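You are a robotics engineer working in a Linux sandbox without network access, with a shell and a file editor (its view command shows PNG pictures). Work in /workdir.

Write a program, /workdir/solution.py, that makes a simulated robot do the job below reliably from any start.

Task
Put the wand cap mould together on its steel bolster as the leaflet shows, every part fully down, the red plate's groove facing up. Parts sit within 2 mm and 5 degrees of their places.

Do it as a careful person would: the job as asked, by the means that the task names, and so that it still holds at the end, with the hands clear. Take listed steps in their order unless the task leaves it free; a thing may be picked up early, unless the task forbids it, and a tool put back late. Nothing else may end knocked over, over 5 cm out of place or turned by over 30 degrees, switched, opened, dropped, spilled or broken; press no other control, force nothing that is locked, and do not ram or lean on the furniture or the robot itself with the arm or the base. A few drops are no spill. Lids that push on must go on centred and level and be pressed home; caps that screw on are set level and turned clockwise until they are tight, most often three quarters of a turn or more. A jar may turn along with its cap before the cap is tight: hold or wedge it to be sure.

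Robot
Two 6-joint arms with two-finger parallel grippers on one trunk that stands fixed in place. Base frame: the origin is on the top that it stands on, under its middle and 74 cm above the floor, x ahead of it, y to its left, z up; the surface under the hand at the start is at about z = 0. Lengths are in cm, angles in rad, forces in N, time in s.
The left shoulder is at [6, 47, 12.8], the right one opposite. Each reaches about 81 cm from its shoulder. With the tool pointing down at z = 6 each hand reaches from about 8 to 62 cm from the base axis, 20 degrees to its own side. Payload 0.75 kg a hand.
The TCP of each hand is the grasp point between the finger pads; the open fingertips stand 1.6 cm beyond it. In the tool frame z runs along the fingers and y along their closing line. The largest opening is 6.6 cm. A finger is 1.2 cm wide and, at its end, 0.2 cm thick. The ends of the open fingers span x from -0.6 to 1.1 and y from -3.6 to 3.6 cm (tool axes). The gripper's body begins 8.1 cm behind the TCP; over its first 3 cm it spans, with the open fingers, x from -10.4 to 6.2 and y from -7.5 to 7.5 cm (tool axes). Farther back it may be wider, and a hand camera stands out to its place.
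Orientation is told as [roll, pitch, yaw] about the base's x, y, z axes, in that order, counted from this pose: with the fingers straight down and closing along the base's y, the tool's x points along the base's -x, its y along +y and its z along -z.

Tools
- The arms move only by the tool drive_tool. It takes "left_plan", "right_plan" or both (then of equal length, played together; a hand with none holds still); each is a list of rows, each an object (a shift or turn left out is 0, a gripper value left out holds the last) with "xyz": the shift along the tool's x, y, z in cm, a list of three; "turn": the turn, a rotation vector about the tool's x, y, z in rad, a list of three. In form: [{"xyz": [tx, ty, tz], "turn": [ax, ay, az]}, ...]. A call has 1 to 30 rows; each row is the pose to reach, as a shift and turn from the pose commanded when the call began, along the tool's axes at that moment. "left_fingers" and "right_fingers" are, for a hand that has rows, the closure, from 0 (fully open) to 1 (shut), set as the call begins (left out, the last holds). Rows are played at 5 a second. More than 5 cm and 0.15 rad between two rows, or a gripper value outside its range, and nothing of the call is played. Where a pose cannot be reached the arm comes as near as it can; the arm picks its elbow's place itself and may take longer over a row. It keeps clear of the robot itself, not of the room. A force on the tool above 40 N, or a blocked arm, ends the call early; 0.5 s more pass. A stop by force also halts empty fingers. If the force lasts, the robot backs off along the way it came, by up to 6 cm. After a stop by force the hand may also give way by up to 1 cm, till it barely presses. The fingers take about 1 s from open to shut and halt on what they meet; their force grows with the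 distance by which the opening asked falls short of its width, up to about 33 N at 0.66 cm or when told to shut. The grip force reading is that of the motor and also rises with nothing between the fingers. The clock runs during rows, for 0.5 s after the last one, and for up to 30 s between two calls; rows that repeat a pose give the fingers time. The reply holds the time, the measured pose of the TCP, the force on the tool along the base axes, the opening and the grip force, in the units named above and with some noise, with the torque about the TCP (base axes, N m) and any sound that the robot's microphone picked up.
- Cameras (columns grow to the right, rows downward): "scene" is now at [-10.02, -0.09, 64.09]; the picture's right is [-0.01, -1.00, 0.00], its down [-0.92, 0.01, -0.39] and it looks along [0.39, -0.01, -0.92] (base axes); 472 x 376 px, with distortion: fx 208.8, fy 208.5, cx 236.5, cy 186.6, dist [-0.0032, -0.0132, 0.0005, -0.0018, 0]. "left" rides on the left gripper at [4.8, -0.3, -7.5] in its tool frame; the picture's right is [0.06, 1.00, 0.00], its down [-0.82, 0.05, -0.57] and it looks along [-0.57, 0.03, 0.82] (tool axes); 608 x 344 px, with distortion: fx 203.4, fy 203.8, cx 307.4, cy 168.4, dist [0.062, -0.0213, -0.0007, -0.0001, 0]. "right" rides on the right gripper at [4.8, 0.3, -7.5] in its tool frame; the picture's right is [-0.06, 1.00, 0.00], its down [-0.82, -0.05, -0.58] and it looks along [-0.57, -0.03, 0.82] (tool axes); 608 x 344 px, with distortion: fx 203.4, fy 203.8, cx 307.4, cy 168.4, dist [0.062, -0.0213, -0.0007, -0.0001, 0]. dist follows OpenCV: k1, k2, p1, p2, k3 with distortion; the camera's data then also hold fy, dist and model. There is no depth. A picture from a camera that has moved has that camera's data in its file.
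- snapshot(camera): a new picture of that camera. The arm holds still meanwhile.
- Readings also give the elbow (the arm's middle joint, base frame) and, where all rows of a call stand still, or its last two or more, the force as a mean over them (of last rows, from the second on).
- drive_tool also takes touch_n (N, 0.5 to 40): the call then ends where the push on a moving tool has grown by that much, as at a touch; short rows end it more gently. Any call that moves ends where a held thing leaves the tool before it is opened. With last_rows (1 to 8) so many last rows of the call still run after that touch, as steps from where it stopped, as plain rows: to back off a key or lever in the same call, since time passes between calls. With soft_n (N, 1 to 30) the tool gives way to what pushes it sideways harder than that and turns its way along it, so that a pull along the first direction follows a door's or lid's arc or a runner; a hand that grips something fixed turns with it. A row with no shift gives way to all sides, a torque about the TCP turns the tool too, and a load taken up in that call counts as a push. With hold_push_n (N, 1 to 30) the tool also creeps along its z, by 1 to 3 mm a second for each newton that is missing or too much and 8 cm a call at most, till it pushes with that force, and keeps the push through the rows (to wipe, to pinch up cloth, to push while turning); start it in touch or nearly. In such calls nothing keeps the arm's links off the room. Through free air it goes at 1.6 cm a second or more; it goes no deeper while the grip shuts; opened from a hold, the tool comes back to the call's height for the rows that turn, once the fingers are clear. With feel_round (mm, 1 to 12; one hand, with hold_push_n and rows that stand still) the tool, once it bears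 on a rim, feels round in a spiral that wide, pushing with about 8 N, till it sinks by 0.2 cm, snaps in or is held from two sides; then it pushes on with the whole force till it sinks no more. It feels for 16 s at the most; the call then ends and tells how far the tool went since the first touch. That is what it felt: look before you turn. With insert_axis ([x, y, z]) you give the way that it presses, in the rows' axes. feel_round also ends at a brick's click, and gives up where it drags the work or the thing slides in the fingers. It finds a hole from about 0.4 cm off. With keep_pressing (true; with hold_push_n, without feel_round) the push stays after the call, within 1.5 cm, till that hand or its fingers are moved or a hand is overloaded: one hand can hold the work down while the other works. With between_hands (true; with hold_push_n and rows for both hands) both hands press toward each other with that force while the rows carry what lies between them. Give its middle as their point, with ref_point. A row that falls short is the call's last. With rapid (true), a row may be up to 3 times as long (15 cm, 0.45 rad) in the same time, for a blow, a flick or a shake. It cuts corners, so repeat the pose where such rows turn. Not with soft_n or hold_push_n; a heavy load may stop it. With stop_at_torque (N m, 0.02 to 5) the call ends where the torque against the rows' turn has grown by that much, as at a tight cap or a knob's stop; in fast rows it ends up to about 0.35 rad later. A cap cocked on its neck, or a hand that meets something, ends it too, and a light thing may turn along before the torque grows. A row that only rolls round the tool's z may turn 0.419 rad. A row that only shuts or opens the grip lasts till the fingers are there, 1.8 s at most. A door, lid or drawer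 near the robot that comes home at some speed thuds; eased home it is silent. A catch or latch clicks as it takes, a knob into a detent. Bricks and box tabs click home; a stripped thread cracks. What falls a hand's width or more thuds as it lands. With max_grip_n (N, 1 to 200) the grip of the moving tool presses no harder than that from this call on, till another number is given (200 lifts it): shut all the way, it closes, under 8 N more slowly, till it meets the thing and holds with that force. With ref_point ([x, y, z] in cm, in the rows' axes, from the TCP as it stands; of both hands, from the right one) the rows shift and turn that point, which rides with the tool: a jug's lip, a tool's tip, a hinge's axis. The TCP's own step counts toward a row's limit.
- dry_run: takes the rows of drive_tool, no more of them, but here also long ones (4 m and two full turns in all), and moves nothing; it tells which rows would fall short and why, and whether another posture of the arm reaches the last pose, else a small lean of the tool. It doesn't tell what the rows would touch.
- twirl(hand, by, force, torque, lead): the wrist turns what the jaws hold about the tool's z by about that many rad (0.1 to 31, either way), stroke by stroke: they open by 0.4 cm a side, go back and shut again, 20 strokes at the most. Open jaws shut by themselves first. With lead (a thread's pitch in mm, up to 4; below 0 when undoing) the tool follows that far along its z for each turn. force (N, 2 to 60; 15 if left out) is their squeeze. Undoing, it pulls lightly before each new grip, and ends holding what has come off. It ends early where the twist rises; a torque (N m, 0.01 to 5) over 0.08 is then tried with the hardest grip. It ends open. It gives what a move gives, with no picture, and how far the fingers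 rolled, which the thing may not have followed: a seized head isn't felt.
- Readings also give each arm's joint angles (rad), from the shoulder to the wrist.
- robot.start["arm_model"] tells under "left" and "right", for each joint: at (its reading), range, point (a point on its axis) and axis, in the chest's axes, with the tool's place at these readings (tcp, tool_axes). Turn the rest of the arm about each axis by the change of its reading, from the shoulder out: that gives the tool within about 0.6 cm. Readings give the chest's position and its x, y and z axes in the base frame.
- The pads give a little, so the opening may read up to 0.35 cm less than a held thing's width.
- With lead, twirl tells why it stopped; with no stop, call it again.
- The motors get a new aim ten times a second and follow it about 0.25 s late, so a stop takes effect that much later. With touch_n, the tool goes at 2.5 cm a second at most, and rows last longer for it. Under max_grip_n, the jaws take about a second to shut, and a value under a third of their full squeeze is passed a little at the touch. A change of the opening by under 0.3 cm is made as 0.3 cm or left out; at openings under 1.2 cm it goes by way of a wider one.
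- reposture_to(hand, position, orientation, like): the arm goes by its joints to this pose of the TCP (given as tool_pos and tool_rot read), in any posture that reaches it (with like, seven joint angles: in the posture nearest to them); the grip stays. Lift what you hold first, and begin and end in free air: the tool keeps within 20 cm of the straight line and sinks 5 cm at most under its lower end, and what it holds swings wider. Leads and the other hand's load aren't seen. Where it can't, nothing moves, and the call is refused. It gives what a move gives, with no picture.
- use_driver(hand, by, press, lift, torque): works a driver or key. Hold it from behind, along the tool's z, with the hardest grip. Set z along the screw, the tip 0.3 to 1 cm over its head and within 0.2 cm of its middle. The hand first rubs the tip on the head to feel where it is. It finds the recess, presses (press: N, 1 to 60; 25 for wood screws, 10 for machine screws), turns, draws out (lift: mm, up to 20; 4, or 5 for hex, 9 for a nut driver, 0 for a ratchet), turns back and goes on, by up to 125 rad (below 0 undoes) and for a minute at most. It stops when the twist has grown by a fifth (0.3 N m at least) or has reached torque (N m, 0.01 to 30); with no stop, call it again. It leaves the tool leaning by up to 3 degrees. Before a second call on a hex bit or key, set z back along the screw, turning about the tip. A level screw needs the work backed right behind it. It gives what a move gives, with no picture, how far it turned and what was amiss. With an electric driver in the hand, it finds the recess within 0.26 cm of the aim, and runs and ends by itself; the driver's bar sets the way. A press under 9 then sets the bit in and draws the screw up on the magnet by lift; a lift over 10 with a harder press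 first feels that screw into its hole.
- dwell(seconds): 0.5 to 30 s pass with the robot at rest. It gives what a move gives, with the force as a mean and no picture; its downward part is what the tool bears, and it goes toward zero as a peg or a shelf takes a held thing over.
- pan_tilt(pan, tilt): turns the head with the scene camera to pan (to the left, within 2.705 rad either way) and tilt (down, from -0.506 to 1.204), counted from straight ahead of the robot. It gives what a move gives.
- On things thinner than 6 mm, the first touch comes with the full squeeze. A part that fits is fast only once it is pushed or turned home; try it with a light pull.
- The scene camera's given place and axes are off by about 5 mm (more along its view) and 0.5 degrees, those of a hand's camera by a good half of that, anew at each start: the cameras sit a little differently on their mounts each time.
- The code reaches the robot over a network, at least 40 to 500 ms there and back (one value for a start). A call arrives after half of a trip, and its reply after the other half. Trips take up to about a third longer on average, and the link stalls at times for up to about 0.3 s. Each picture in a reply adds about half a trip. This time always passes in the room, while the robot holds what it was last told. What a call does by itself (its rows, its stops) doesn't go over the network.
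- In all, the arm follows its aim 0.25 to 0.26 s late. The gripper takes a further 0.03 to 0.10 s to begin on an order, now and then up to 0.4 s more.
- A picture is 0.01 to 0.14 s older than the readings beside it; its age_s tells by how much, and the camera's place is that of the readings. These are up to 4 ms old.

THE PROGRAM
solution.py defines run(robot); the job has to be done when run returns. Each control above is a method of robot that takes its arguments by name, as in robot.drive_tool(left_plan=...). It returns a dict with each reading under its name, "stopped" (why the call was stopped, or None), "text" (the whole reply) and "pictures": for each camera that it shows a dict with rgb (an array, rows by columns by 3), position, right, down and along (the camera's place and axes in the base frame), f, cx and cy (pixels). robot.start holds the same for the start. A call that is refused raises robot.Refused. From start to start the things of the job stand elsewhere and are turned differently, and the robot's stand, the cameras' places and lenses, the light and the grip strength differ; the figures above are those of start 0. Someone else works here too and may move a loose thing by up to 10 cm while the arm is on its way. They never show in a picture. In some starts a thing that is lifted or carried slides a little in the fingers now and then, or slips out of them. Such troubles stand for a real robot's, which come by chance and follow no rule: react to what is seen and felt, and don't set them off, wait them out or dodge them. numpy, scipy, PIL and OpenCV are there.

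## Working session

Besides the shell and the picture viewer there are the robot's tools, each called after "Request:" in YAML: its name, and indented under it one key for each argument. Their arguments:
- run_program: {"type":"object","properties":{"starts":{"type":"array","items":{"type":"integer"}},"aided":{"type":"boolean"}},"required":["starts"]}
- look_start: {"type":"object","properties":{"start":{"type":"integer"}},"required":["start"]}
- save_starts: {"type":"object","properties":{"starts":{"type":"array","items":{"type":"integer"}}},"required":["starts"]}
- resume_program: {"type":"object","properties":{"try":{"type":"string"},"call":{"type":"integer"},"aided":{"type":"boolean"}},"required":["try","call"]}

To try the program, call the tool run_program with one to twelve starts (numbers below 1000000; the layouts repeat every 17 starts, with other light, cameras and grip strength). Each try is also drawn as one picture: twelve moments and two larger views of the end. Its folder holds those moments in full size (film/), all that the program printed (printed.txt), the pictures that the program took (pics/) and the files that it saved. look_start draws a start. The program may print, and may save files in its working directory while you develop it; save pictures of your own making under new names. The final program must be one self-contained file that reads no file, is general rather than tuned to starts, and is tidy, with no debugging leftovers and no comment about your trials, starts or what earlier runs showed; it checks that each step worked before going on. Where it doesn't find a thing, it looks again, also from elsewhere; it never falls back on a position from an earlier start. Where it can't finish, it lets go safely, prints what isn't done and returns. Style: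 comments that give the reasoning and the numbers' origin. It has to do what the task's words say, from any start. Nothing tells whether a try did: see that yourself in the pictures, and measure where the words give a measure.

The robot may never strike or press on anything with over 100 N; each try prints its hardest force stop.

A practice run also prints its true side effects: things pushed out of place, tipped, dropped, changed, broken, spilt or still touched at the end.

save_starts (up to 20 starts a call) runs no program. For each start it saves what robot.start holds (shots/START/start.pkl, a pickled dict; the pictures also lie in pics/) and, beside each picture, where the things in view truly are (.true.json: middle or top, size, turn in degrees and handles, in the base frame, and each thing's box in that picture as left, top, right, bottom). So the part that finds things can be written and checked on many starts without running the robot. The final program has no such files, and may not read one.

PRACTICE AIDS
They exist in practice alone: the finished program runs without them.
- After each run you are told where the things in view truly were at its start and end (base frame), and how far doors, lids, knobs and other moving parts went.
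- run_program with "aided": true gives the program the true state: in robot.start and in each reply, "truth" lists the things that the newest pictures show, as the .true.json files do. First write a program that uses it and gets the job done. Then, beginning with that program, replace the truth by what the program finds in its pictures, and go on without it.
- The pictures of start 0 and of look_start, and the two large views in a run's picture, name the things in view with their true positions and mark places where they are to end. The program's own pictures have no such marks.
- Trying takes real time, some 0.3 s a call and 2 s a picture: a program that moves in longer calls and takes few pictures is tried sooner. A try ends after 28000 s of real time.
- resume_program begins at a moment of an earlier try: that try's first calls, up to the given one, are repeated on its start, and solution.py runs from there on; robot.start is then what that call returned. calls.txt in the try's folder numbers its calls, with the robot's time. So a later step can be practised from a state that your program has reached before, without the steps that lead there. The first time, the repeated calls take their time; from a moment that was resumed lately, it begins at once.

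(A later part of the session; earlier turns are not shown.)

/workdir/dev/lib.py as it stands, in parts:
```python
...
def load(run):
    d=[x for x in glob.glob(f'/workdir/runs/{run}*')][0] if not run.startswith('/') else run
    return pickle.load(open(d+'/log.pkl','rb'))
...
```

```bash
cd /workdir && cat src/p4_world.py src/p5_plan.py
```

```text
# ----------------------------------------------------------------------------------------------
# Calibration
# ----------------------------------------------------------------------------------------------

class Calibration:
    """Finds the arms' errors and the places of the flat things that best explain all sightings."""

    def __init__(self, arms):
        self.arms, self.sightings = list(arms), []
        self.marks = {}         # thing -> the Thing that stands for it where it lay when it was sighted

    def count(self, arm):
        return sum(sighting[0] is arm for sighting in self.sightings)

    def add(self, arm, view, thing, found):
        mark = self.marks.setdefault(thing, Thing(thing.shape, thing.pose))
        # No single picture is trusted beyond 0.3 mm and 0.1 degrees: the model is no better.
        covariance = np.linalg.inv(found.information + 1e-3 * np.eye(6)) + np.diag([0.03] * 3 + [0.002] * 3) ** 2
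        self.sightings.append((arm, arm.q, arm.load, mark, inverse(view.pose) @ found.pose, np.linalg.inv(covariance)))

    def forget(self, thing):
        self.marks.pop(thing, None)

    def solve(self):
        marks = list(dict.fromkeys(sighting[3] for sighting in self.sightings))
        n = len(ERROR_SIZES)
        first = n * len(self.arms)
        for _ in range(3):
            H = np.diag(np.r_[np.tile(ERROR_SIZES, len(self.arms)), np.tile([1.0, 1.0, 0.05], len(marks))] ** -2)
            g = np.r_[np.concatenate([-arm.errors / ERROR_SIZES ** 2 for arm in self.arms]), np.zeros(3 * len(marks))]
            for k, (arm, q, load, mark, seen, weight) in enumerate(self.sightings):
                camera, twists = arm.camera(q, load)
                pose = camera @ seen
                miss = step_of(inverse(pose) @ mark.pose)
                J = np.zeros((6, len(g)))
                a, m = n * self.arms.index(arm), first + 3 * marks.index(mark)
                J[:3, a:a + n] = ((twists[:, :3] + np.cross(twists[:, 3:], pose[:3, 3])) @ pose[:3, :3]).T
                J[3:, a:a + n] = (twists[:, 3:] @ pose[:3, :3]).T
                J[[0, 1, 5], [m, m + 1, m + 2]] = -1
                weight = weight / math.sqrt(1 + miss @ weight @ miss / 12)      # a wrong fit must not rule
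                H += J.T @ weight @ J
                g += J.T @ weight @ miss
            step = np.linalg.solve(H, g)
            for k, arm in enumerate(self.arms):
                arm.errors += step[n * k:n * k + n]
            for mark, (x, y, yaw) in zip(marks, step[first:].reshape(-1, 3)):
                mark.pose = mark.pose @ lying_at(x, y, 0, yaw)
        for thing, mark in self.marks.items():
            thing.pose = mark.pose


# ----------------------------------------------------------------------------------------------
# Planning: what stands in the way, how to get somewhere, where to look from, how to grip
# ----------------------------------------------------------------------------------------------

TABLE = (block((-60, 120), (-120, 120), (-5, 0)), np.eye(4))
# The trunk with its foot, and round each shoulder the room that the robot's guard keeps free.
ROBOT = [(drum([(6, 0), (6, 2), (3.5, 3), (3.5, 60)]), np.eye(4))] + [
    (drum([(10.5, 0), (10.5, 17)]), shift(6, y)) for y in (-47, 47)]
FOREARM_SKIN = np.vstack([circle(0, 0, -z, 3.2, 8)[:, :3] for z in np.arange(-3, 16, 2.0)])
PINCH = np.array([0.42, 0, 0.9])        # the middle of the pads' last 1.5 cm, where things are held
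HOVER = 4.5                             # the open hand takes its last look this far above its grip


def opening_for(shape):
    return min(OPEN, shape.width + 1.4)


def hand_hold(shape, around, lean, deeper=0.0):
    """The tool's pose in the frame of the shape that it grips."""
    return tool_at(0, 0, shape.hold, around, lean) @ shift(*-PINCH) @ shift(z=deeper)


class Planner:
    def __init__(self, robot):
        self.arms = [Arm(robot, 'right'), Arm(robot, 'left')]
        self.things = []
        self.screens = []       # bodies that stand in the way but are never fitted

    def bodies(self, *but):
        held = [arm.held for arm in self.arms]
        return [body for thing in self.things if thing not in but and thing not in held for body in thing.bodies()]

    def hand_points(self, arm, q, opening, grip=None, shape=None):
        frames = arm.foot() @ arm.chain(arm.true_angles(q, arm.load))
        skin = [PALM_SKIN, finger_skin(opening)] + ([] if grip is None else [moved(grip, shape.skin)])
        return np.vstack([moved(frames[-1], np.vstack(skin)), moved(frames[3], FOREARM_SKIN)])

    def room(self, arm, q, opening, *but):
        """The empty hand's clearance at these joint angles."""
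        return clearance(self.hand_points(arm, q, opening), self.bodies(*but) + self.screens + ROBOT + [TABLE])

    # Travelling

    def routes(self, arm, goal):
        """Joint paths to the goal that keep clear of things, the lowest and shortest first."""
        shape = arm.held and arm.held.shape
        bodies = self.bodies() + self.screens + ROBOT + [TABLE]

        def points(q):
            return self.hand_points(arm, q, arm.opening, arm.grip, shape)

        def raised(q, height):
            rise = max(0.0, height - points(q)[:, 2].min())
            above = arm.angles_for(shift(z=rise) @ arm.tool(q))
            return above if leeway(above) > 0 else q - (0, rise / 50, 0, 0, 0, 0)

        def leg(a, b):
            count = max(np.abs(b - a).max() / 0.09, length((arm.tool(a) - arm.tool(b))[:3, 3]) / 2.5)
            shares = (1 - np.cos(np.linspace(0, math.pi, int(1.3 * count) + 3)[1:])) / 2
            return [a + (b - a) * share for share in shares] if count > 0.05 else []

        end = arm.angles_for(goal)
        at_ends = [0.75 * clearance(points(q), bodies) for q in (arm.q, end)]
        near = length((arm.tool() - goal)[:3, 3]) < 9 and np.abs(end - arm.q).max() < 0.7
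        # A loose part that has not been seen stands 4.5 cm high at most, so crossings stay above that.
        for height, inward in [(0, 0)] * near + [(6.5, 0), (10, 0), (10, 0.5), (14, 0), (14, 1), (20, 1)]:
            a, b = raised(arm.q, height), raised(end, height)
            middle = raised((a + b) / 2 + inward * np.array([0, -0.35, 0.5, 0, -0.15, 0]), height)
            if not inward and length(middle - (a + b) / 2) < 0.02:
                across = leg(a, b)
            else:
                across = leg(a, middle) + leg(middle, b)
            path = leg(arm.q, a) + across + leg(b, end) + [end]

            def needed(q):
                gone = [length((arm.tool(q) - T)[:3, 3]) + 8 * np.abs(q - r).max() for T, r in ((arm.tool(), arm.q), (goal, end))]
                return min(2.0, *(room - 0.1 + 0.15 * way for room, way in zip(at_ends, gone)))

            if leeway(middle) > -0.01 and all(clearance(points(q), bodies) > needed(q) for q in path[::2]):
                yield path

    def travel(self, arm, goal):
        for other in self.arms:
            if other is not arm and length((other.tool() - self.rest(other))[:3, 3]) > 6:
                self.drive(other, self.rest(other))
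        self.drive(arm, goal)

    def drive(self, arm, goal):
        for path in itertools.islice(self.routes(arm, goal), 3):
            if arm.can_follow(path):
                return arm.follow(path)
        raise Trouble(f'no clear way for the {arm.side} arm')

    @staticmethod
    def rest(arm):
        """Where an arm waits, out of the other's way and of the scene camera's view of the table."""
        return tool_at(24, -56 * arm.mirror, 22, -0.4 * arm.mirror)

    # Looking

    def vantages(self, arm, point, distance, slant, bearing=None):
        """Tool poses from which the camera sees the point, that far off and about that far from
        straight above; the handiest first.  bearing is the wanted way from the point to the camera."""
        options = []
        # The fingers cover the sides of the picture's lower half, and with a load its middle too.
        spots = [(0, -0.42), (-0.55, -0.5), (0.55, -0.5)] + [(0, 0.0)] * (arm.held is None)
        rays = unit(np.array([(x, y, 1) for x, y in spots])) @ arm.mount[:3, :3].T
        for yaw, lean, ray in itertools.product(np.arange(-180, 180, 20) * DEG, np.array([-30, -18, -5, 10, 25]) * DEG, rays):
            tool = tool_at(0, 0, 0, yaw, lean)
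            way = tool[:3, :3] @ ray
            tool[:3, 3] = point - distance * way - tool[:3, :3] @ arm.mount[:3, 3]
            q = arm.angles_for(tool)
            if leeway(q) > 0.03:
                cost = 6 * abs(math.acos(-way[2]) - slant) + 0.6 * np.abs(q - arm.q).max() + 2 * max(0, 0.9 - q[2])
                if bearing is not None:
                    cost += 1.5 * (1 + unit(way[:2]) @ bearing)
                options.append((cost, tool, q))
        for cost, tool, q in sorted(options, key=lambda option: option[0]):
            points = self.hand_points(arm, q, arm.opening, arm.grip, arm.held and arm.held.shape)
            if points[:, 2].min() > 5.5 and clearance(points, self.bodies() + self.screens + ROBOT) > 1.6:
                yield tool

    # Gripping

    def reach_cost(self, arm, thing, tool, opening, rise):
        """What speaks against bringing the hand straight down to this pose; None if it cannot be."""
        low, high = arm.angles_for(tool), arm.angles_for(shift(z=rise) @ tool)
        if min(leeway(low), leeway(high)) < 0.01 or abs(low[5] - high[5]) > 1:
            return None
        if self.room(arm, low, opening, thing) < 0.08:
            return None
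        # The fingertips end just above what the thing rests on; what counts is the room beside them.
        room = min(self.room(arm, low + (high - low) * up / rise, opening, thing) for up in (0.8, 0.5 * rise, rise))
        if room < 0.15:
            return None
        return (3 * max(0, 0.9 - room) + 2 * max(0, 1.15 - min(low[2], high[2]))
                + 2 * max(0, 0.2 - min(leeway(low), leeway(high))) + 0.05 * abs(low[5]))

    def picks(self, arm, thing, lean):
        """The cheapest way to grip the thing at this lean to its axis, as (cost, hand_hold)."""
        shape, found = thing.shape, []
        level = math.atan2(thing.pose[2, 1], thing.pose[2, 0])      # turned so, the fingers close level
        for around in level + np.arange(0, 360, 15) * DEG if shape.round else (0, math.pi):
            for deeper in (0, -0.2, -0.4):
                hold = hand_hold(shape, around, lean, deeper)
                tool = thing.pose @ hold
                if tool[2, 2] > -0.58 or abs(tool[2, 1]) > (0.4 if shape is RING else 0.13):
                    break
                cost = self.reach_cost(arm, thing, tool, opening_for(shape), HOVER)
                if cost is not None:
                    found.append((cost - 2 * deeper + 3 * abs(tool[2, 1]), hold))
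                    break
                if leeway(arm.angles_for(tool)) < 0.01:
                    break
        return min(found, key=lambda option: option[0], default=None)

    def puts(self, arm, thing, grip, goal, rise):
        """The cheapest of the goal's equal turns about its axis, as (cost, pose)."""
        shape, found = thing.shape, []
        turns = np.arange(0, 360, 15) * DEG if shape.round else (0, math.pi)
        for pose in (goal @ turn('z', angle) for angle in turns):
            tool = pose @ inverse(grip)
            if tool[2, 2] < -0.58 and abs(tool[2, 1]) < 0.2:
                # A part may be let go a little above its place, where the fingers would touch down first.
                lift = max(0.0, goal[2, 3] + shape.sunk + 0.2 - moved(tool, FINGER_TIP[:2])[:, 2].min())
                cost = self.reach_cost(arm, thing, shift(z=lift) @ tool, min(OPEN, shape.width + 0.9), max(rise - lift, 2))
                if cost is not None:
                    found.append((cost, pose))
        return min(found, key=lambda option: option[0], default=None)

    def transfer(self, thing, goal, rise):
        """The best (arm, hand_hold) that takes the thing from where it is to the goal, or None."""
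        found = []
        upright = tilt_of(thing.pose) < 50 * DEG and tilt_of(goal) < 50 * DEG
        leans = (-12, -20, -27, -4, -35, 6, 16, 26, -44, 36, 45) if upright else range(-175, 180, 5)
        for arm, lean in itertools.product(self.arms, np.array(leans) * DEG):
            # From 12 degrees the camera sees a held part from nearly above, and still sees its lower end.
            cost = 1.5 * abs(lean + 12 * DEG) * upright + 0.01 * length((thing.pose - arm.shoulder)[:2, 3])
            if found and cost > min(option[0] for option in found):
                continue
            pick = self.picks(arm, thing, lean)
            put = pick and self.puts(arm, thing, inverse(pick[1]), goal, rise)
            if put:
                found.append((cost + pick[0] + put[0], arm, pick[1]))
        return min(found, key=lambda option: option[0])[1:] if found else None

    def free_spots(self, thing):
        """Places on the mat with room all round, in easy reach and near the thing."""
        bodies, spots = self.bodies(thing) + self.screens + ROBOT, []
        for x, y in itertools.product(np.arange(13, 42, 2.0), np.arange(-48, 49, 2.0)):
            room = clearance(moved(shift(x, y), thing.shape.skin[::3]), bodies)
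            if room > 2:
                spots.append((0.03 * length(thing.pose[:2, 3] - (x, y)) - room + 0.1 * max(0, 19 - x), x, y))
        chosen = []
        for cost, x, y in sorted(spots):
            if all(math.hypot(x - u, y - v) > 5 for u, v in chosen):
                chosen.append((x, y))
        return chosen[:8]
```

```bash
cd /workdir && cat src/p6_find.py src/p7_job.py dev/aid.py dev/rec.py dev/build.py dev/lib.py
```

```text
# ----------------------------------------------------------------------------------------------
# Finding things
# ----------------------------------------------------------------------------------------------

class Finder(Planner):
    def __init__(self, robot):
        super().__init__(robot)
        self.robot = robot
        self.calibration = Calibration(self.arms)
        self.bolster = None

    def sight(self, arm):
        """Takes a picture, and calibrates the arm by all flat things in it."""
        view = arm.look()
        for thing in sorted(self.things, key=lambda t: t is not self.bolster):
            shape = thing.shape
            if shape.round or shape is BOARD or tilt_of(thing.pose) > 0.01:
                continue
            if len(view.edges(shape, thing.pose, self.bodies(thing))) < 0.4 * len(shape.outline):
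                continue
            if length((view.pose - thing.pose)[:3, 3]) > 36:
                continue
            # The first sighting may be 45 px off, by 6 degrees and 1 cm of the readings.
            count = self.calibration.count(arm)
            rough = count < 3 or thing not in self.calibration.marks
            variants = [lying_at(0, 0, z, a * DEG) for z in (-1, 0, 1) for a in (-4, 0, 4)] if rough else [np.eye(4)]
            found = search(view, shape, thing.pose, spread([2, 2, 2, 0.1, 0.1, 0.1]), self.bodies(thing),
                           45 if count < 2 else 22 if rough else 14, variants)
            note('fit', 'cal', shape.name, found.pose, found.support, step_of(inverse(thing.pose) @ found.pose))
            if found.support > 0.85 and found.count > 70:
                self.calibration.add(arm, view, thing, found)
                self.calibration.solve()
                view = arm.view_of(view.picture)
        return view

    def calibrate(self, arm):
        """Seven views of the bolster, in postures as different as the job will need."""
        for (x, y, z), yaw, lean in [((-3, -3, 16), 0, -10), ((0, 0, 14), -45, -25), ((0, 0, 13), -80, -25), ((0, -5, 12), -75, -18),
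                                     ((-5, -4, 14), 30, 0), ((-3, -10, 14), 80, 0), ((-9, -8, 15), 0, 5)]:
            tool = tool_at(self.bolster.pose[0, 3] + x, self.bolster.pose[1, 3] + y * arm.mirror, z, yaw * arm.mirror * DEG, lean * DEG)
            q = arm.angles_for(tool)
            if leeway(q) > 0.03 and self.room(arm, q, OPEN) > 3:
                self.travel(arm, tool)
                self.sight(arm)

    def relocate(self, arm, thing):
        """Finds the thing again from close by."""
        view = arm.look()
        flat = tilt_of(thing.pose) < 0.01
        tilt = 0.006 if flat else 0.1
        found = search(view, thing.shape, thing.pose, spread([0.6, 0.6, 0.15 if flat else 0.4, tilt, tilt, 0.05], shift(z=thing.shape.hold)), self.bodies(thing), 14)
        note('fit', 'pre', thing.shape.name, found.pose, found.support, step_of(inverse(thing.pose) @ found.pose))
        if found.support < 0.35:
            raise Trouble(f'the {thing.shape.name} is not where it was')
        thing.pose = found.pose

    def see_grip(self, arm, view):
        """Measures how the held thing sits in the fingers."""
        thing = arm.held
        if arm.opening < thing.shape.width - 0.45:
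            raise Trouble(f'the {thing.shape.name} has slipped out')
        pinch = inverse(arm.grip) @ shift(*PINCH)
        expected = arm.tool() @ arm.grip
        found = search(view, thing.shape, expected, spread([0.15, 0.06, 0.15, 0.01, 0.03, 0.01], pinch), (), 5)
        note('fit', 'grip', thing.shape.name, found.pose, found.support, step_of(inverse(expected @ pinch) @ found.pose @ pinch))
        arm.grip = inverse(arm.tool()) @ found.pose
        view.fingers += [(solid, found.pose) for solid in thing.shape.solids]

    def see_mould(self, arm, view):
        """The bolster's pose as this very picture has it, whatever error the calibration has left."""
        thing = self.bolster
        found = search(view, BOLSTER, thing.pose, spread([0.15, 0.15, 0.25, 0.005, 0.005, 0.006]), self.bodies(thing), 6)
        note('fit', 'mould', 'bolster', found.pose, found.support, step_of(inverse(thing.pose) @ found.pose), found.count)
        return found.pose


# ----------------------------------------------------------------------------------------------
# The job
# ----------------------------------------------------------------------------------------------

class Seat:
    """Where a part belongs on the bolster, and the heights of the rims that it must pass."""

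    def __init__(self, shape, x, z, gates):
        self.shape, self.x, self.z, self.gates, self.thing = shape, x, z, gates, None


def leaflet():
    """The steps in the leaflet's order.  The bolster's holes go down to 0.8, so the pillars
    end at 7.8 and the pins at 5.3; the plates' tops follow from their thicknesses."""
    return ([Seat(PILLAR, x, 0.8, [2.4]) for x in POSTS] + [Seat(PIN, x, 0.8, [2.4]) for x in CORES]
            + [Seat(GOLD, 0, 2.4, [7.8, 5.3]), Seat(SILVER, 0, 3.4, [7.8, 5.3])]
            + [Seat(BUSH, x, 3.4, [7.8, 5.6]) for x in POSTS]
            + [Seat(RED, 0, 5.6, [7.8]), Seat(BLUE, 0, 6.6, [7.8]), Seat(SPRUE, 0, 6.8, [8.0]), Seat(RING, 0, 8.0, [9.6])])


class Job(Finder):
    def __init__(self, robot):
        super().__init__(robot)
        self.seats = leaflet()

    def place_of(self, seat, bolster=None):
        return (self.bolster.pose if bolster is None else bolster) @ shift(seat.x, 0, seat.z)

    # Picking up

    def pick(self, thing, goal, rise):
        """Grips the thing so that it can be put at the goal, and lifts it."""
        shape = thing.shape
        for _ in range(4):
            plan = self.transfer(thing, goal, rise)
            if plan is None:
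                raise Trouble(f'no grip takes the {shape.name} to its place')
            arm, hold = plan
            planned = thing.pose
            note('plan', shape.name, arm.side, planned, hold)
            if arm.opening < OPEN - 0.3:
                arm.set_fingers(OPEN)
            self.travel(arm, shift(z=HOVER) @ planned @ hold)
            self.relocate(arm, thing)
            if length(step_of(inverse(planned) @ thing.pose) * (1, 1, 1, 8, 8, 8 * (not shape.round))) < 0.7:
                break
        arm.set_fingers(opening_for(shape))
        self.reach_down(arm, thing.pose @ hold)
        before = thing.pose
        self.relocate(arm, thing)
        if length((thing.pose - before)[:2, 3]) > 0.15:
            arm.move(shift(z=0.8) @ arm.tool(), 0.4)
            self.reach_down(arm, thing.pose @ hold)
        arm.set_fingers(0)
        note('shut', shape.name, arm.opening)
        if abs(arm.opening + 0.12 - shape.width) > 0.3:
            arm.set_fingers(opening_for(shape))
            raise Trouble(f'the fingers did not close on the {shape.name}')
        self.calibration.forget(thing)
        arm.held, arm.grip, arm.load = thing, inverse(arm.tool()) @ thing.pose, shape.mass
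        arm.move(shift(z=3.5) @ arm.tool(), 0.5, free=False)
        self.see_grip(arm, arm.look())
        return arm

    def reach_down(self, arm, tool):
        """Brings the open hand down to its grip, in ever shorter steps that keep it in line."""
        if arm.tool()[2, 3] - tool[2, 3] > 2.8:
            arm.move(shift(z=2.2) @ tool)
        for _ in range(10):
            miss = (arm.tool() - tool)[:3, 3]
            if miss[2] < 0.1 and length(miss[:2]) < 0.08:
                break
            arm.step_down(shift(z=max(0, miss[2] - np.clip(0.5 * miss[2], 0.25, 0.7))) @ tool)
        note('reached', miss)

    # Putting down

    def lower(self, arm, goal, gates, end):
        """Lowers the held thing along the goal's axis till it is at most end above the goal, or
        does not get on.  Before each gate it waits till it is in line.  Returns the height left."""
        waits, wanted, bias = 0, None, np.zeros(2)
        for _ in range(45):
            miss = (arm.tool() @ arm.grip - goal)[:3, 3]
            height, astray = miss[2], length(miss[:2])
            behind = 0 if wanted is None else height - wanted
            note('lower', miss, behind)
            # The arm presses with about 4 N for each cm that it is behind, once the load is off it.
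            if height < end or behind > 0.9 + 2.5 * arm.load:
                break
            gap = min([height - gate for gate in gates if height > gate - 0.4], default=height - end + 0.5)
            step = np.clip(0.5 * (gap - 0.2), 0.3, 0.9)
            if 0.05 < gap < 0.55 and astray > 0.08 and waits < 4:
                step, waits = 0.04, waits + 1
            free = height - step > max(gates) - 0.1
            if not free:
                bias = np.clip(bias - 0.4 * miss[:2], -0.25, 0.25)
            wanted = height - step if free or wanted is None else min(height, wanted) - step
            arm.step_down(shift(*bias, wanted) @ goal @ inverse(arm.grip), free)
        return height

    def let_go(self, arm, pose):
        """Opens the fingers and lifts them off the thing, which is then taken to be at pose."""
        thing, tool = arm.held, arm.tool()
        arm.held, arm.grip, arm.load, thing.pose = None, None, 0.0, pose
        arm.follow([arm.q + (0, 0.001, 0, 0, 0, 0)], free=False)        # takes the push off
        arm.set_fingers(min(OPEN, thing.shape.width + 0.9))
        arm.look()
        self.lift_clear(arm, tool)

    def lift_clear(self, arm, tool):
        """Lifts the empty hand straight up from the given pose, above all that stands near it."""
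        tips = moved(tool, PINCH)
        tops = [moved(pose, solid.corners) for solid, pose in self.bodies()]
        top = max([P[:, 2].max() for P in tops if length(P.mean(0)[:2] - tips[:2]) < 4], default=0)
        arm.move(shift(z=max(3.0, top + 2.5 - tips[2])) @ tool, 0.6)
        arm.set_fingers(OPEN)

    def insert(self, arm, seat):
        """Brings the held part over its seat and lowers it in."""
        thing, shape = arm.held, seat.shape
        gates = [gate - seat.z for gate in seat.gates]
        rise = gates[0] + 1.8
        for offset in [(0, 0), (0, 0), (0.13, 0), (-0.13, 0), (0, 0.13), (0, -0.13)]:
            put = self.puts(arm, thing, arm.grip, self.place_of(seat), rise)
            if put is None:
                raise Trouble(f'the {shape.name} cannot be put in as it is held')
            spin = inverse(self.place_of(seat)) @ put[1]
            over = shift(z=rise) @ put[1] @ inverse(arm.grip)
            # A plate hides the whole mould from the camera unless it is held to one side.
            aside = np.zeros(3) if shape.round else self.bolster.pose[:3, 1] * -6 * np.sign(self.bolster.pose[0, 1])
            self.travel(arm, shift(*aside) @ shift(z=0.7 * (not shape.round)) @ over)
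            view = arm.look()
            self.see_grip(arm, view)
            goal = shift(*offset) @ self.place_of(seat, self.see_mould(arm, view)) @ spin
            if not shape.round:
                self.travel(arm, shift(z=rise) @ goal @ inverse(arm.grip))
                self.see_grip(arm, arm.look())
            tips = moved(goal @ inverse(arm.grip), FINGER_TIP[:2])[:, 2].min()
            end = max(0.1, goal[2, 3] + shape.sunk + 0.3 - tips)
            height = self.lower(arm, goal, gates, end)
            note('lowered', shape.name, height, end, gates)
            if height < max(gates[-1] - 0.55, end + 0.2):
                return self.let_go(arm, goal)
            arm.look()
            arm.move(shift(z=rise) @ goal @ inverse(arm.grip), 0.5, free=False)
        raise Trouble(f'the {shape.name} does not go in')

    def set_down(self, arm, goal):
        thing = arm.held
        put = self.puts(arm, thing, arm.grip, goal, HOVER)
        if put is None:
            raise Trouble(f'the {thing.shape.name} cannot be set down as it is held')
        self.travel(arm, shift(z=HOVER) @ put[1] @ inverse(arm.grip))
        self.see_grip(arm, arm.look())
        self.lower(arm, put[1], [0.0], -0.3)
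        self.let_go(arm, put[1])

    def stand_up(self, thing):
        """Moves a part that cannot go straight to its seat to a better place, upright if it can."""
        for x, y in self.free_spots(thing):
            goal = shift(x, y)
            if self.transfer(thing, goal, HOVER):
                return self.set_down(self.pick(thing, goal, HOVER), goal)
        raise Trouble(f'the {thing.shape.name} cannot be stood up')

    def mount(self, seat):
        shape = seat.shape
        taken = [other.thing for other in self.seats]
        thing = min((t for t in self.things if t.shape is shape and t not in taken),
                    key=lambda t: length((t.pose - self.bolster.pose)[:2, 3]))
        rise = seat.gates[0] - seat.z + 1.8
        if tilt_of(thing.pose) > 50 * DEG or not self.transfer(thing, self.place_of(seat), rise):
            self.stand_up(thing)
        arm = self.pick(thing, self.place_of(seat), rise)
        self.insert(arm, seat)
        seat.thing = thing
        self.inspect(arm, seat)

    def inspect(self, arm, seat):
        thing = seat.thing
        top = moved(self.place_of(seat), (0, 0, seat.shape.height))
        self.travel(arm, next(self.vantages(arm, top, 14 if seat.shape.round else 17, 35 * DEG)))
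        view = arm.look()
        goal = self.place_of(seat, self.see_mould(arm, view))
        fits = [fit([view], seat.shape, goal, spread([0.04, 0.04, 1, 0.03, 0.03, 0.01]), self.bodies(thing), start=goal @ shift(z=z))
                for z in (0, 0.4, 0.8, 1.3)]
        found = max(fits, key=lambda f: f.support)
        note('fit', 'seat', seat.shape.name, found.pose, found.support, step_of(inverse(goal) @ found.pose))
        thing.pose = self.place_of(seat)

    def run(self):
        self.survey()
        for seat in self.seats:
            self.mount(seat)


def run(robot):
    Job(robot).run()
SHAPES={'mould bolster':BOLSTER,'gold stripper plate':GOLD,'silver cavity plate':SILVER,'red runner plate':RED,'blue top plate':BLUE,'core pin':PIN,'guide pillar':PILLAR,'guide bush':BUSH,'sprue bush':SPRUE,'locating ring':RING,'plate board':BOARD,'core rack':RACK}
def true_poses(t):
    sh=SHAPES[t['name']]; c=np.array(t['centre']); tl=t['tilt']*DEG
    if t['tilt']==0: return [lying_at(c[0],c[1],t['foot_top_z'][0],t['yaw']*DEG)]
    if not sh.round: return [lying_at(*c,t['yaw']*DEG)@turn('y',s*tl)@shift(z=-sh.height/2) for s in(-1,1)]
    return [lying_at(*c,a*DEG)@turn('y',tl)@shift(z=-sh.height/2) for a in range(0,360,10)]
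def aided_survey(self):
    for arm in self.arms: self.drive(arm,self.rest(arm))
    r=self.robot.snapshot(camera='scene'); note('scene'); seen={}
    def merge(tr):
        for t in tr or (): seen.setdefault((t['name'],tuple(t['centre'])),t)
    merge(r['truth']); merge(self.robot.start['truth'])
    def build():
        for k,t in seen.items():
            if t['name'] in SHAPES and 'thing' not in t:
                t['thing']=Thing(SHAPES[t['name']],true_poses(t)[0]); self.things.append(t['thing'])
    self.screens=[(block((-21,21),(-1,1),(0,26)),lying_at(42,2,0,-88*DEG))][:0]
    build(); self.bolster=[t for t in self.things if t.shape is BOLSTER][0]; B0=self.bolster.pose
    for arm in self.arms[::-1]:
        self.calibrate(arm)
        for x,y,z,yaw,lean in ([(33,25,15,0,-22),(31,38,15,0,-15),(20,18,16,30,-20)] if arm.side=='left' else [(22,-14,18,0,-25),(38,-16,18,-60,-25),(33,-26,17,0,-25),(43,-32,18,0,-25),(33,-44,18,0,-25),(21,-30,19,0,-30)]):
            try: self.travel(arm,tool_at(x,y,z,yaw*DEG,lean*DEG)); self.sight(arm)
            except Trouble as e: print(e)
    for k,a,r in _rec.log: merge(r.get('truth'))
    build(); D=self.bolster.pose@inverse(B0); note('gauge',D)
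    for k,t in seen.items():
        if t['name']=='mould leaflet': self.screens=[(Solid([(x,y,z) for x in(-21,21) for y,z in((-9.6,0),(9.6,0),(9.6,26.5),(2,26.5))]),lying_at(*t['centre'][:2],0,t['yaw']*DEG))]
        if 'thing' in t and t['thing'] not in self.calibration.marks: t['thing'].pose=D@t['thing'].pose
    for k,t in seen.items():
        if 'thing' in t and t['tilt']:
            th=t['thing']; p=D[:3,:3]@t['centre']+D[:3,3]; arm=self.arms[int(p[1]>3)]
            self.travel(arm,next(self.vantages(arm,p,16 if th.shape.round else 22,25*DEG))); v=arm.look()
            f=max((fit([v],th.shape,D@P,spread([.2,.2,.15,.05,.05,.05]),[]) for P in true_poses(t)),key=lambda f:f.support); th.pose=f.pose; note('fit','tilted',th.shape.name,f.pose,f.support)
Job.survey=aided_survey


# ---- development harness (not part of the final program) ----
import pickle as _pk, time as _tm, traceback as _tb
class _Rec:
    def __init__(s, r):
        s._r = r; s.start = r.start; s.Refused = r.Refused; s.log = [('start', None, r.start)]
    def __getattr__(s, k):
        f = getattr(s._r, k)
        def g(**a):
            try:
                out = f(**a)
            except s.Refused as e:
                s.log.append((k, a, {'refused': str(e)})); raise
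            s.log.append((k, a, out)); return out
        return g
_notes = []
_rec = None
def note(*a):
    _notes.append((len(_rec.log) - 1 if _rec else -1,) + a)
_run = run
def run(robot):
    global _rec
    _rec = _Rec(robot); t = _tm.time()
    try:
        _run(_rec)
    except Exception:
        print(_tb.format_exc()[-900:])
    finally:
        _pk.dump((_rec.log, _notes), open('log.pkl', 'wb')); print('real %.0f s, cpu %.0f s' % (_tm.time() - t, _tm.process_time()))
import sys,glob,re
mode=sys.argv[1]
parts=[open(f).read() for f in sorted(glob.glob('/workdir/src/p*.py'))]
s=''.join(parts)
if mode=='final':
    s=re.sub(r'^ *note\(.*\)\n','',s,flags=re.M)
else:
    for f in sys.argv[2:]: s+='\n\n'+open('/workdir/dev/'+f+'.py').read()
    s+=open('/workdir/dev/rec.py').read()
open('/workdir/solution.py','w').write(s.rstrip()+'\n'); compile(s,'solution.py','exec'); print(s.count('\n'),'lines')
import glob,pickle,sys,os,time
sys.path.insert(0,'/workdir/dev')
for _f in sorted(glob.glob('/workdir/src/p*.py')): exec(compile(open(_f).read(),_f,'exec'))
from mont import mont
np.set_printoptions(linewidth=200,suppress=True,precision=2)
def note(*a): pass
def canvas(v,k=2): return cv2.resize(v.rgb,None,fx=k,fy=k,interpolation=cv2.INTER_CUBIC)
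def dots(im,v,P,col=(255,0,0),k=2,r=0):
    for x,y in (v.pixels(P)+0.5)*k-0.5:
        if 0<=x<im.shape[1]-1 and 0<=y<im.shape[0]-1:
            if r: cv2.circle(im,(int(round(x)),int(round(y))),r,col,-1)
            else: im[int(round(y)),int(round(x))]=col
    return im
def crop(im,c,w,h=None):
    h=h or w; x,y=int(c[0]),int(c[1]); p=np.pad(im,((h,h),(w,w),(0,0))); x=np.clip(x,0,im.shape[1]); y=np.clip(y,0,im.shape[0])
    return p[y+h-h//2:y+h+h//2,x+w-w//2:x+w+w//2].copy()
def toolof(r,h): return frame(Rotation.from_euler('xyz',r[h+'_tool_rot']).as_matrix()@np.diag([-1,1,-1]),r[h+'_tool_pos'])
def load(run):
    d=[x for x in glob.glob(f'/workdir/runs/{run}*')][0] if not run.startswith('/') else run
    return pickle.load(open(d+'/log.pkl','rb'))
class _Rb: pass
def views(log,notes):
    "index in log -> View with calibration as at that time"
    rb=_Rb(); rb.start=log[0][2]; arms={h:Arm(rb,h) for h in('left','right')}; out={}
    for n in notes:
        if n[1]=='look':
            _,_,h,q,ld,op,err,mount=n[:8]; a=arms[h]; a.q,a.load,a.opening,a.errors,a.mount=q,ld,op,err,mount
            v=View(log[n[0]][2]['pictures'][h],a.camera(q,ld)[0],finger_bodies(a.tool(),op)); v.tool=a.tool(); v.side=h; v.opening=op; v.truth=log[n[0]][2].get('truth'); out[n[0]]=v
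    return out
SH={s.name:s for s in(BOLSTER,GOLD,SILVER,RED,BLUE,RACK,BOARD,PIN,PILLAR,BUSH,SPRUE,RING)}
```

Request:
run_program:
  starts: [0,1]
  aided: true

```text
start 0: the program crashed; ended at 21 s after 9 calls; force stops 0; side effects: none; picture: runs/012_start0/film.png
truly, at the start (base frame, cm): mould bolster middle [32.4, 2.9, 1.2], turned -89.0 degrees; gold stripper plate middle [34.8, 36.0, 2.1], turned 0.0 degrees; silver cavity plate middle [22.6, -4.7, 1.1], turned -97.0 degrees; red runner plate middle [34.8, 44.5, 2.1], turned 0.0 degrees; blue top plate middle [34.8, 27.5, 2.3], turned 0.0 degrees; core pin middle [15.6, -8.9, 2.3], turned -10.0 degrees; core pin middle [43.0, -14.4, 2.3], turned 23.0 degrees; core pin middle [8.6, -27.7, 2.3], turned -112.0 degrees; core pin middle [18.3, -22.5, 2.3], turned -127.0 degrees; guide pillar middle [36.8, -14.5, 4.1], turned -90.0 degrees; guide bush middle [36.8, -24.9, 1.7], turned -90.0 degrees; guide pillar middle [36.8, -19.7, 4.1], turned -90.0 degrees; guide bush middle [41.8, 3.5, 1.1], turned 3.0 degrees; sprue bush middle [24.1, -36.6, 1.4], turned -138.0 degrees; locating ring middle [37.7, -45.0, 0.6], turned -167.0 degrees; plate board middle [34.8, 31.7, 0.8], turned -90.0 degrees
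truly, at the end (base frame, cm): mould bolster middle [32.4, 2.9, 1.2], turned -89.0 degrees; gold stripper plate middle [34.8, 36.0, 2.1], turned 0.0 degrees; silver cavity plate middle [22.6, -4.7, 1.1], turned -97.0 degrees; red runner plate middle [34.8, 44.5, 2.1], turned 0.0 degrees; blue top plate middle [34.8, 27.5, 2.3], turned 0.0 degrees; core pin middle [15.6, -8.9, 2.3], turned -10.0 degrees; core pin middle [43.0, -14.4, 2.3], turned 23.0 degrees; core pin middle [8.6, -27.7, 2.3], turned -112.0 degrees; core pin middle [18.3, -22.5, 2.3], turned -127.0 degrees; guide pillar middle [36.8, -14.5, 4.1], turned -90.0 degrees; guide bush middle [36.8, -24.9, 1.7], turned -90.0 degrees; guide pillar middle [36.8, -19.7, 4.1], turned -90.0 degrees; guide bush middle [41.8, 3.5, 1.1], turned 3.0 degrees; sprue bush middle [24.1, -36.6, 1.4], turned -138.0 degrees; locating ring middle [37.7, -45.0, 0.6], turned -167.0 degrees; mould leaflet middle [57.3, 2.3, 13.3], turned -93.0 degrees
n run
    _run(_rec)
    ~~~~^^^^^^
  File "solution.py", line 1206, in run
    Job(robot).run()
    ~~~~~~~~~~~~~~^^
  File "solution.py", line 1200, in run
    self.survey()
    ~~~~~~~~~~~^^
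  File "solution.py", line 1228, in aided_survey
    self.calibrate(arm)
    ~~~~~~~~~~~~~~^^^^^
  File "solution.py", line 975, in calibrate
    self.travel(arm, tool)
    ~~~~~~~~~~~^^^^^^^^^^^
  File "solution.py", line 818, in travel
    self.drive(arm, goal)
    ~~~~~~~~~~^^^^^^^^^^^
  File "solution.py", line 821, in drive
    for path in itertools.islice(self.routes(arm, goal), 3):
                ~~~~~~~~~~~~~~~~^^^^^^^^^^^^^^^^^^^^^^^^^^^
  File "solution.py", line 798, in routes
    for height, inward in [(0, 0)] * near + [(6.5, 0), (10, 0), (10, 0.5), (14, 0), (14, 1), (20, 1)]:
                          ~~~~~~~~~^~~~~~
TypeError: can't multiply sequence by non-int of type 'numpy.bool'

Traceback (most recent call last):
  File "solution.py", line 1272, in run
    _pk.dump((_rec.log, _notes), open('log.pkl', 'wb')); print('real %.0f s, cpu %.0f s' % (_tm.time() - t, _tm.process_time()))
    ~~~~~~~~^^^^^^^^^^^^^^^^^^^^^^^^^^^^^^^^^^^^^^^^^^^
_pickle.PicklingError: Can't pickle <class '<run_path>.Thing'>: import of module '<run_path>' failed

start 1: the program crashed; ended at 20 s after 9 calls; force stops 0; side effects: none; picture: runs/012_start1/film.png
truly, at the start (base frame, cm): mould bolster middle [29.3, 2.8, 1.2], turned -78.0 degrees; gold stripper plate middle [34.3, 36.2, 2.1], turned -1.0 degrees; silver cavity plate middle [34.0, 19.2, 2.7], turned -1.0 degrees; red runner plate middle [34.5, 44.7, 2.1], turned -1.0 degrees; blue top plate middle [34.2, 27.7, 2.3], turned -1.0 degrees; core pin middle [32.6, -47.4, 2.3], turned 16.0 degrees; core pin middle [40.8, 4.4, 2.3], turned 48.0 degrees; core pin middle [15.5, -34.2, 2.3], turned -44.0 degrees; core pin middle [21.1, -34.4, 2.3], turned -180.0 degrees; guide pillar middle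 [35.2, -13.1, 4.1], turned -89.0 degrees; guide bush middle [35.4, -23.5, 1.7], turned -89.0 degrees; guide pillar middle [35.3, -18.3, 4.1], turned -89.0 degrees; guide bush middle [42.7, -34.9, 1.1], turned -5.0 degrees; sprue bush middle [10.7, -23.9, 1.4], turned -153.0 degrees; locating ring middle [41.7, -16.2, 0.6], turned -59.0 degrees; plate board middle [34.2, 31.9, 0.8], turned -91.0 degrees
truly, at the end (base frame, cm): mould bolster middle [29.3, 2.8, 1.2], turned -78.0 degrees; gold stripper plate middle [34.3, 36.2, 2.1], turned -1.0 degrees; silver cavity plate middle [34.0, 19.2, 2.7], turned -1.0 degrees; red runner plate middle [34.5, 44.7, 2.1], turned -1.0 degrees; blue top plate middle [34.2, 27.7, 2.3], turned -1.0 degrees; core pin middle [32.6, -47.4, 2.3], turned 16.0 degrees; core pin middle [40.8, 4.4, 2.3], turned 48.0 degrees; core pin middle [15.5, -34.2, 2.3], turned -44.0 degrees; core pin middle [21.1, -34.4, 2.3], turned -180.0 degrees; guide pillar middle [35.2, -13.1, 4.1], turned -89.0 degrees; guide bush middle [35.4, -23.5, 1.7], turned -89.0 degrees; guide pillar middle [35.3, -18.3, 4.1], turned -89.0 degrees; guide bush middle [42.7, -34.9, 1.1], turned -5.0 degrees; sprue bush middle [10.7, -23.9, 1.4], turned -153.0 degrees; locating ring middle [41.7, -16.2, 0.6], turned -59.0 degrees; plate board middle [34.2, 31.9, 0.8], turned -91.0 degrees
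n run
    _run(_rec)
    ~~~~^^^^^^
  File "solution.py", line 1206, in run
    Job(robot).run()
    ~~~~~~~~~~~~~~^^
  File "solution.py", line 1200, in run
    self.survey()
    ~~~~~~~~~~~^^
  File "solution.py", line 1228, in aided_survey
    self.calibrate(arm)
    ~~~~~~~~~~~~~~^^^^^
  File "solution.py", line 975, in calibrate
    self.travel(arm, tool)
    ~~~~~~~~~~~^^^^^^^^^^^
  File "solution.py", line 818, in travel
    self.drive(arm, goal)
    ~~~~~~~~~~^^^^^^^^^^^
  File "solution.py", line 821, in drive
    for path in itertools.islice(self.routes(arm, goal), 3):
                ~~~~~~~~~~~~~~~~^^^^^^^^^^^^^^^^^^^^^^^^^^^
  File "solution.py", line 798, in routes
    for height, inward in [(0, 0)] * near + [(6.5, 0), (10, 0), (10, 0.5), (14, 0), (14, 1), (20, 1)]:
                          ~~~~~~~~~^~~~~~
TypeError: can't multiply sequence by non-int of type 'numpy.bool'

Traceback (most recent call last):
  File "solution.py", line 1272, in run
    _pk.dump((_rec.log, _notes), open('log.pkl', 'wb')); print('real %.0f s, cpu %.0f s' % (_tm.time() - t, _tm.process_time()))
    ~~~~~~~~^^^^^^^^^^^^^^^^^^^^^^^^^^^^^^^^^^^^^^^^^^^
_pickle.PicklingError: Can't pickle <class '<run_path>.Thing'>: import of module '<run_path>' failed
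```

View /workdir/start0/pics/000_scene.png

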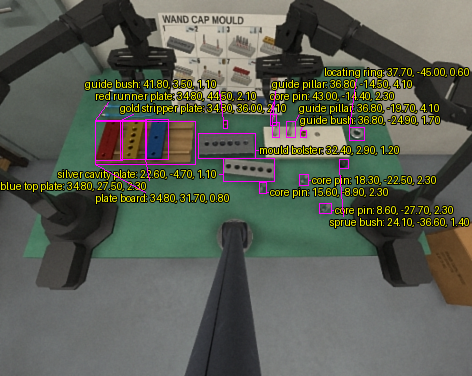

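```bash
cd /workdir && sed -i 's/\[(0, 0)\] \* near + /[(0, 0)] * int(near) + /' src/p5_plan.py && sed -i "s/for t in tr or (): seen.setdefault((t\['name'\],tuple(t\['centre'\])),t)/for t in tr or (): seen.setdefault((t['name'],tuple(t['centre'])),dict(t))/" dev/aid.py && python - <<'E'
import pickle,json,glob
s=pickle.load(open('/workdir/shots/11/start.pkl','rb'))
print(s.keys())
print(glob.glob('/workdir/shots/11/**/*',recursive=True))
t=json.load(open(glob.glob('/workdir/shots/11/**/*scene.true.json',recursive=True)[0]))
print(json.dumps(t)[:1800])
E
```

```text
dict_keys(['stopped', 'text', 'time_s', 'left_tool_pos', 'left_tool_rot', 'left_ft_force', 'left_wrist_torque', 'left_gripper_width', 'left_grasp_force', 'left_joint angles', 'left_elbow', 'right_tool_pos', 'right_tool_rot', 'right_ft_force', 'right_wrist_torque', 'right_gripper_width', 'right_grasp_force', 'right_joint angles', 'right_elbow', 'chest position', 'chest axes', 'head pan, tilt', 'pictures', 'arm_model'])
['/workdir/shots/11/start.pkl', '/workdir/shots/11/pics', '/workdir/shots/11/pics/000_scene.png', '/workdir/shots/11/pics/000_left.json', '/workdir/shots/11/pics/000_left.png', '/workdir/shots/11/pics/000_scene.json', '/workdir/shots/11/pics/000_scene.true.json', '/workdir/shots/11/pics/000_right.true.json', '/workdir/shots/11/pics/000_right.png', '/workdir/shots/11/pics/000_left.true.json', '/workdir/shots/11/pics/000_right.json']
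{"time_s": 0.0, "things": [{"name": "mould bolster", "centre": [29.4, -7.9, 1.2], "size": [19.0, 8.4, 2.4], "yaw": -86.0, "tilt": 0, "foot_top_z": [0.0, 2.4], "box": [209, 182, 278, 221]}, {"name": "gold stripper plate", "centre": [34.8, 26.0, 2.1], "size": [16.6, 5.4, 1.0], "yaw": 0.0, "tilt": 0, "foot_top_z": [1.6, 2.6], "box": [113, 174, 138, 225]}, {"name": "silver cavity plate", "centre": [34.8, 9.0, 2.7], "size": [16.6, 5.4, 2.2], "yaw": 0.0, "tilt": 0, "foot_top_z": [1.6, 3.8], "box": [174, 165, 195, 217]}, {"name": "red runner plate", "centre": [34.8, 34.5, 2.1], "size": [16.6, 5.4, 1.0], "yaw": 0.0, "tilt": 0, "foot_top_z": [1.6, 2.6], "box": [81, 176, 111, 229]}, {"name": "blue top plate", "centre": [34.8, 17.5, 2.3], "size": [16.6, 5.4, 1.4], "yaw": 0.0, "tilt": 0, "foot_top_z": [1.6, 3.0], "box": [144, 170, 165, 221]}, {"name": "core pin", "centre": [31.0, -53.9, 2.3], "size": [2.0, 2.0, 4.5], "yaw": -179.0, "tilt": 0, "foot_top_z": [0.0, 4.5], "box": [381, 171, 392, 183]}, {"name": "core pin", "centre": [45.7, -33.6, 0.9], "size": [2.0, 2.0, 4.5], "yaw": 93.0, "tilt": 95, "foot_top_z": [-0.4, 2.3], "box": [304, 145, 314, 158]}, {"name": "core pin", "centre": [16.6, -33.0, 2.3], "size": [2.0, 2.0, 4.5], "yaw": -73.0, "tilt": 0, "foot_top_z": [0.0, 4.5], "box": [334, 221, 345, 233]}, {"name": "core pin", "centre": [20.9, -41.0, 2.3], "size": [2.0, 2.0, 4.5], "yaw": -66.0, "tilt": 0, "foot_top_z": [0.0, 4.5], "box": [355, 204, 367, 216]}, {"name": "guide pillar", "centre": [36.6, -23.1, 4.1], "size": [1.6, 1.6, 7.0], "yaw": -90.0, "tilt": 0, "foot_top_z": [0.6, 7.6], "box": [284, 161, 292, 177]}, {"name": "guide bush", "centre": [36.6, -33.5, 1.7], "size": [1.7, 1.7, 2.2], "yaw": -90.0, "tilt": 0, "foot_top_z": [0.6, 2.8], "box": [315, 166, 322, 174]}, {"name"
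```

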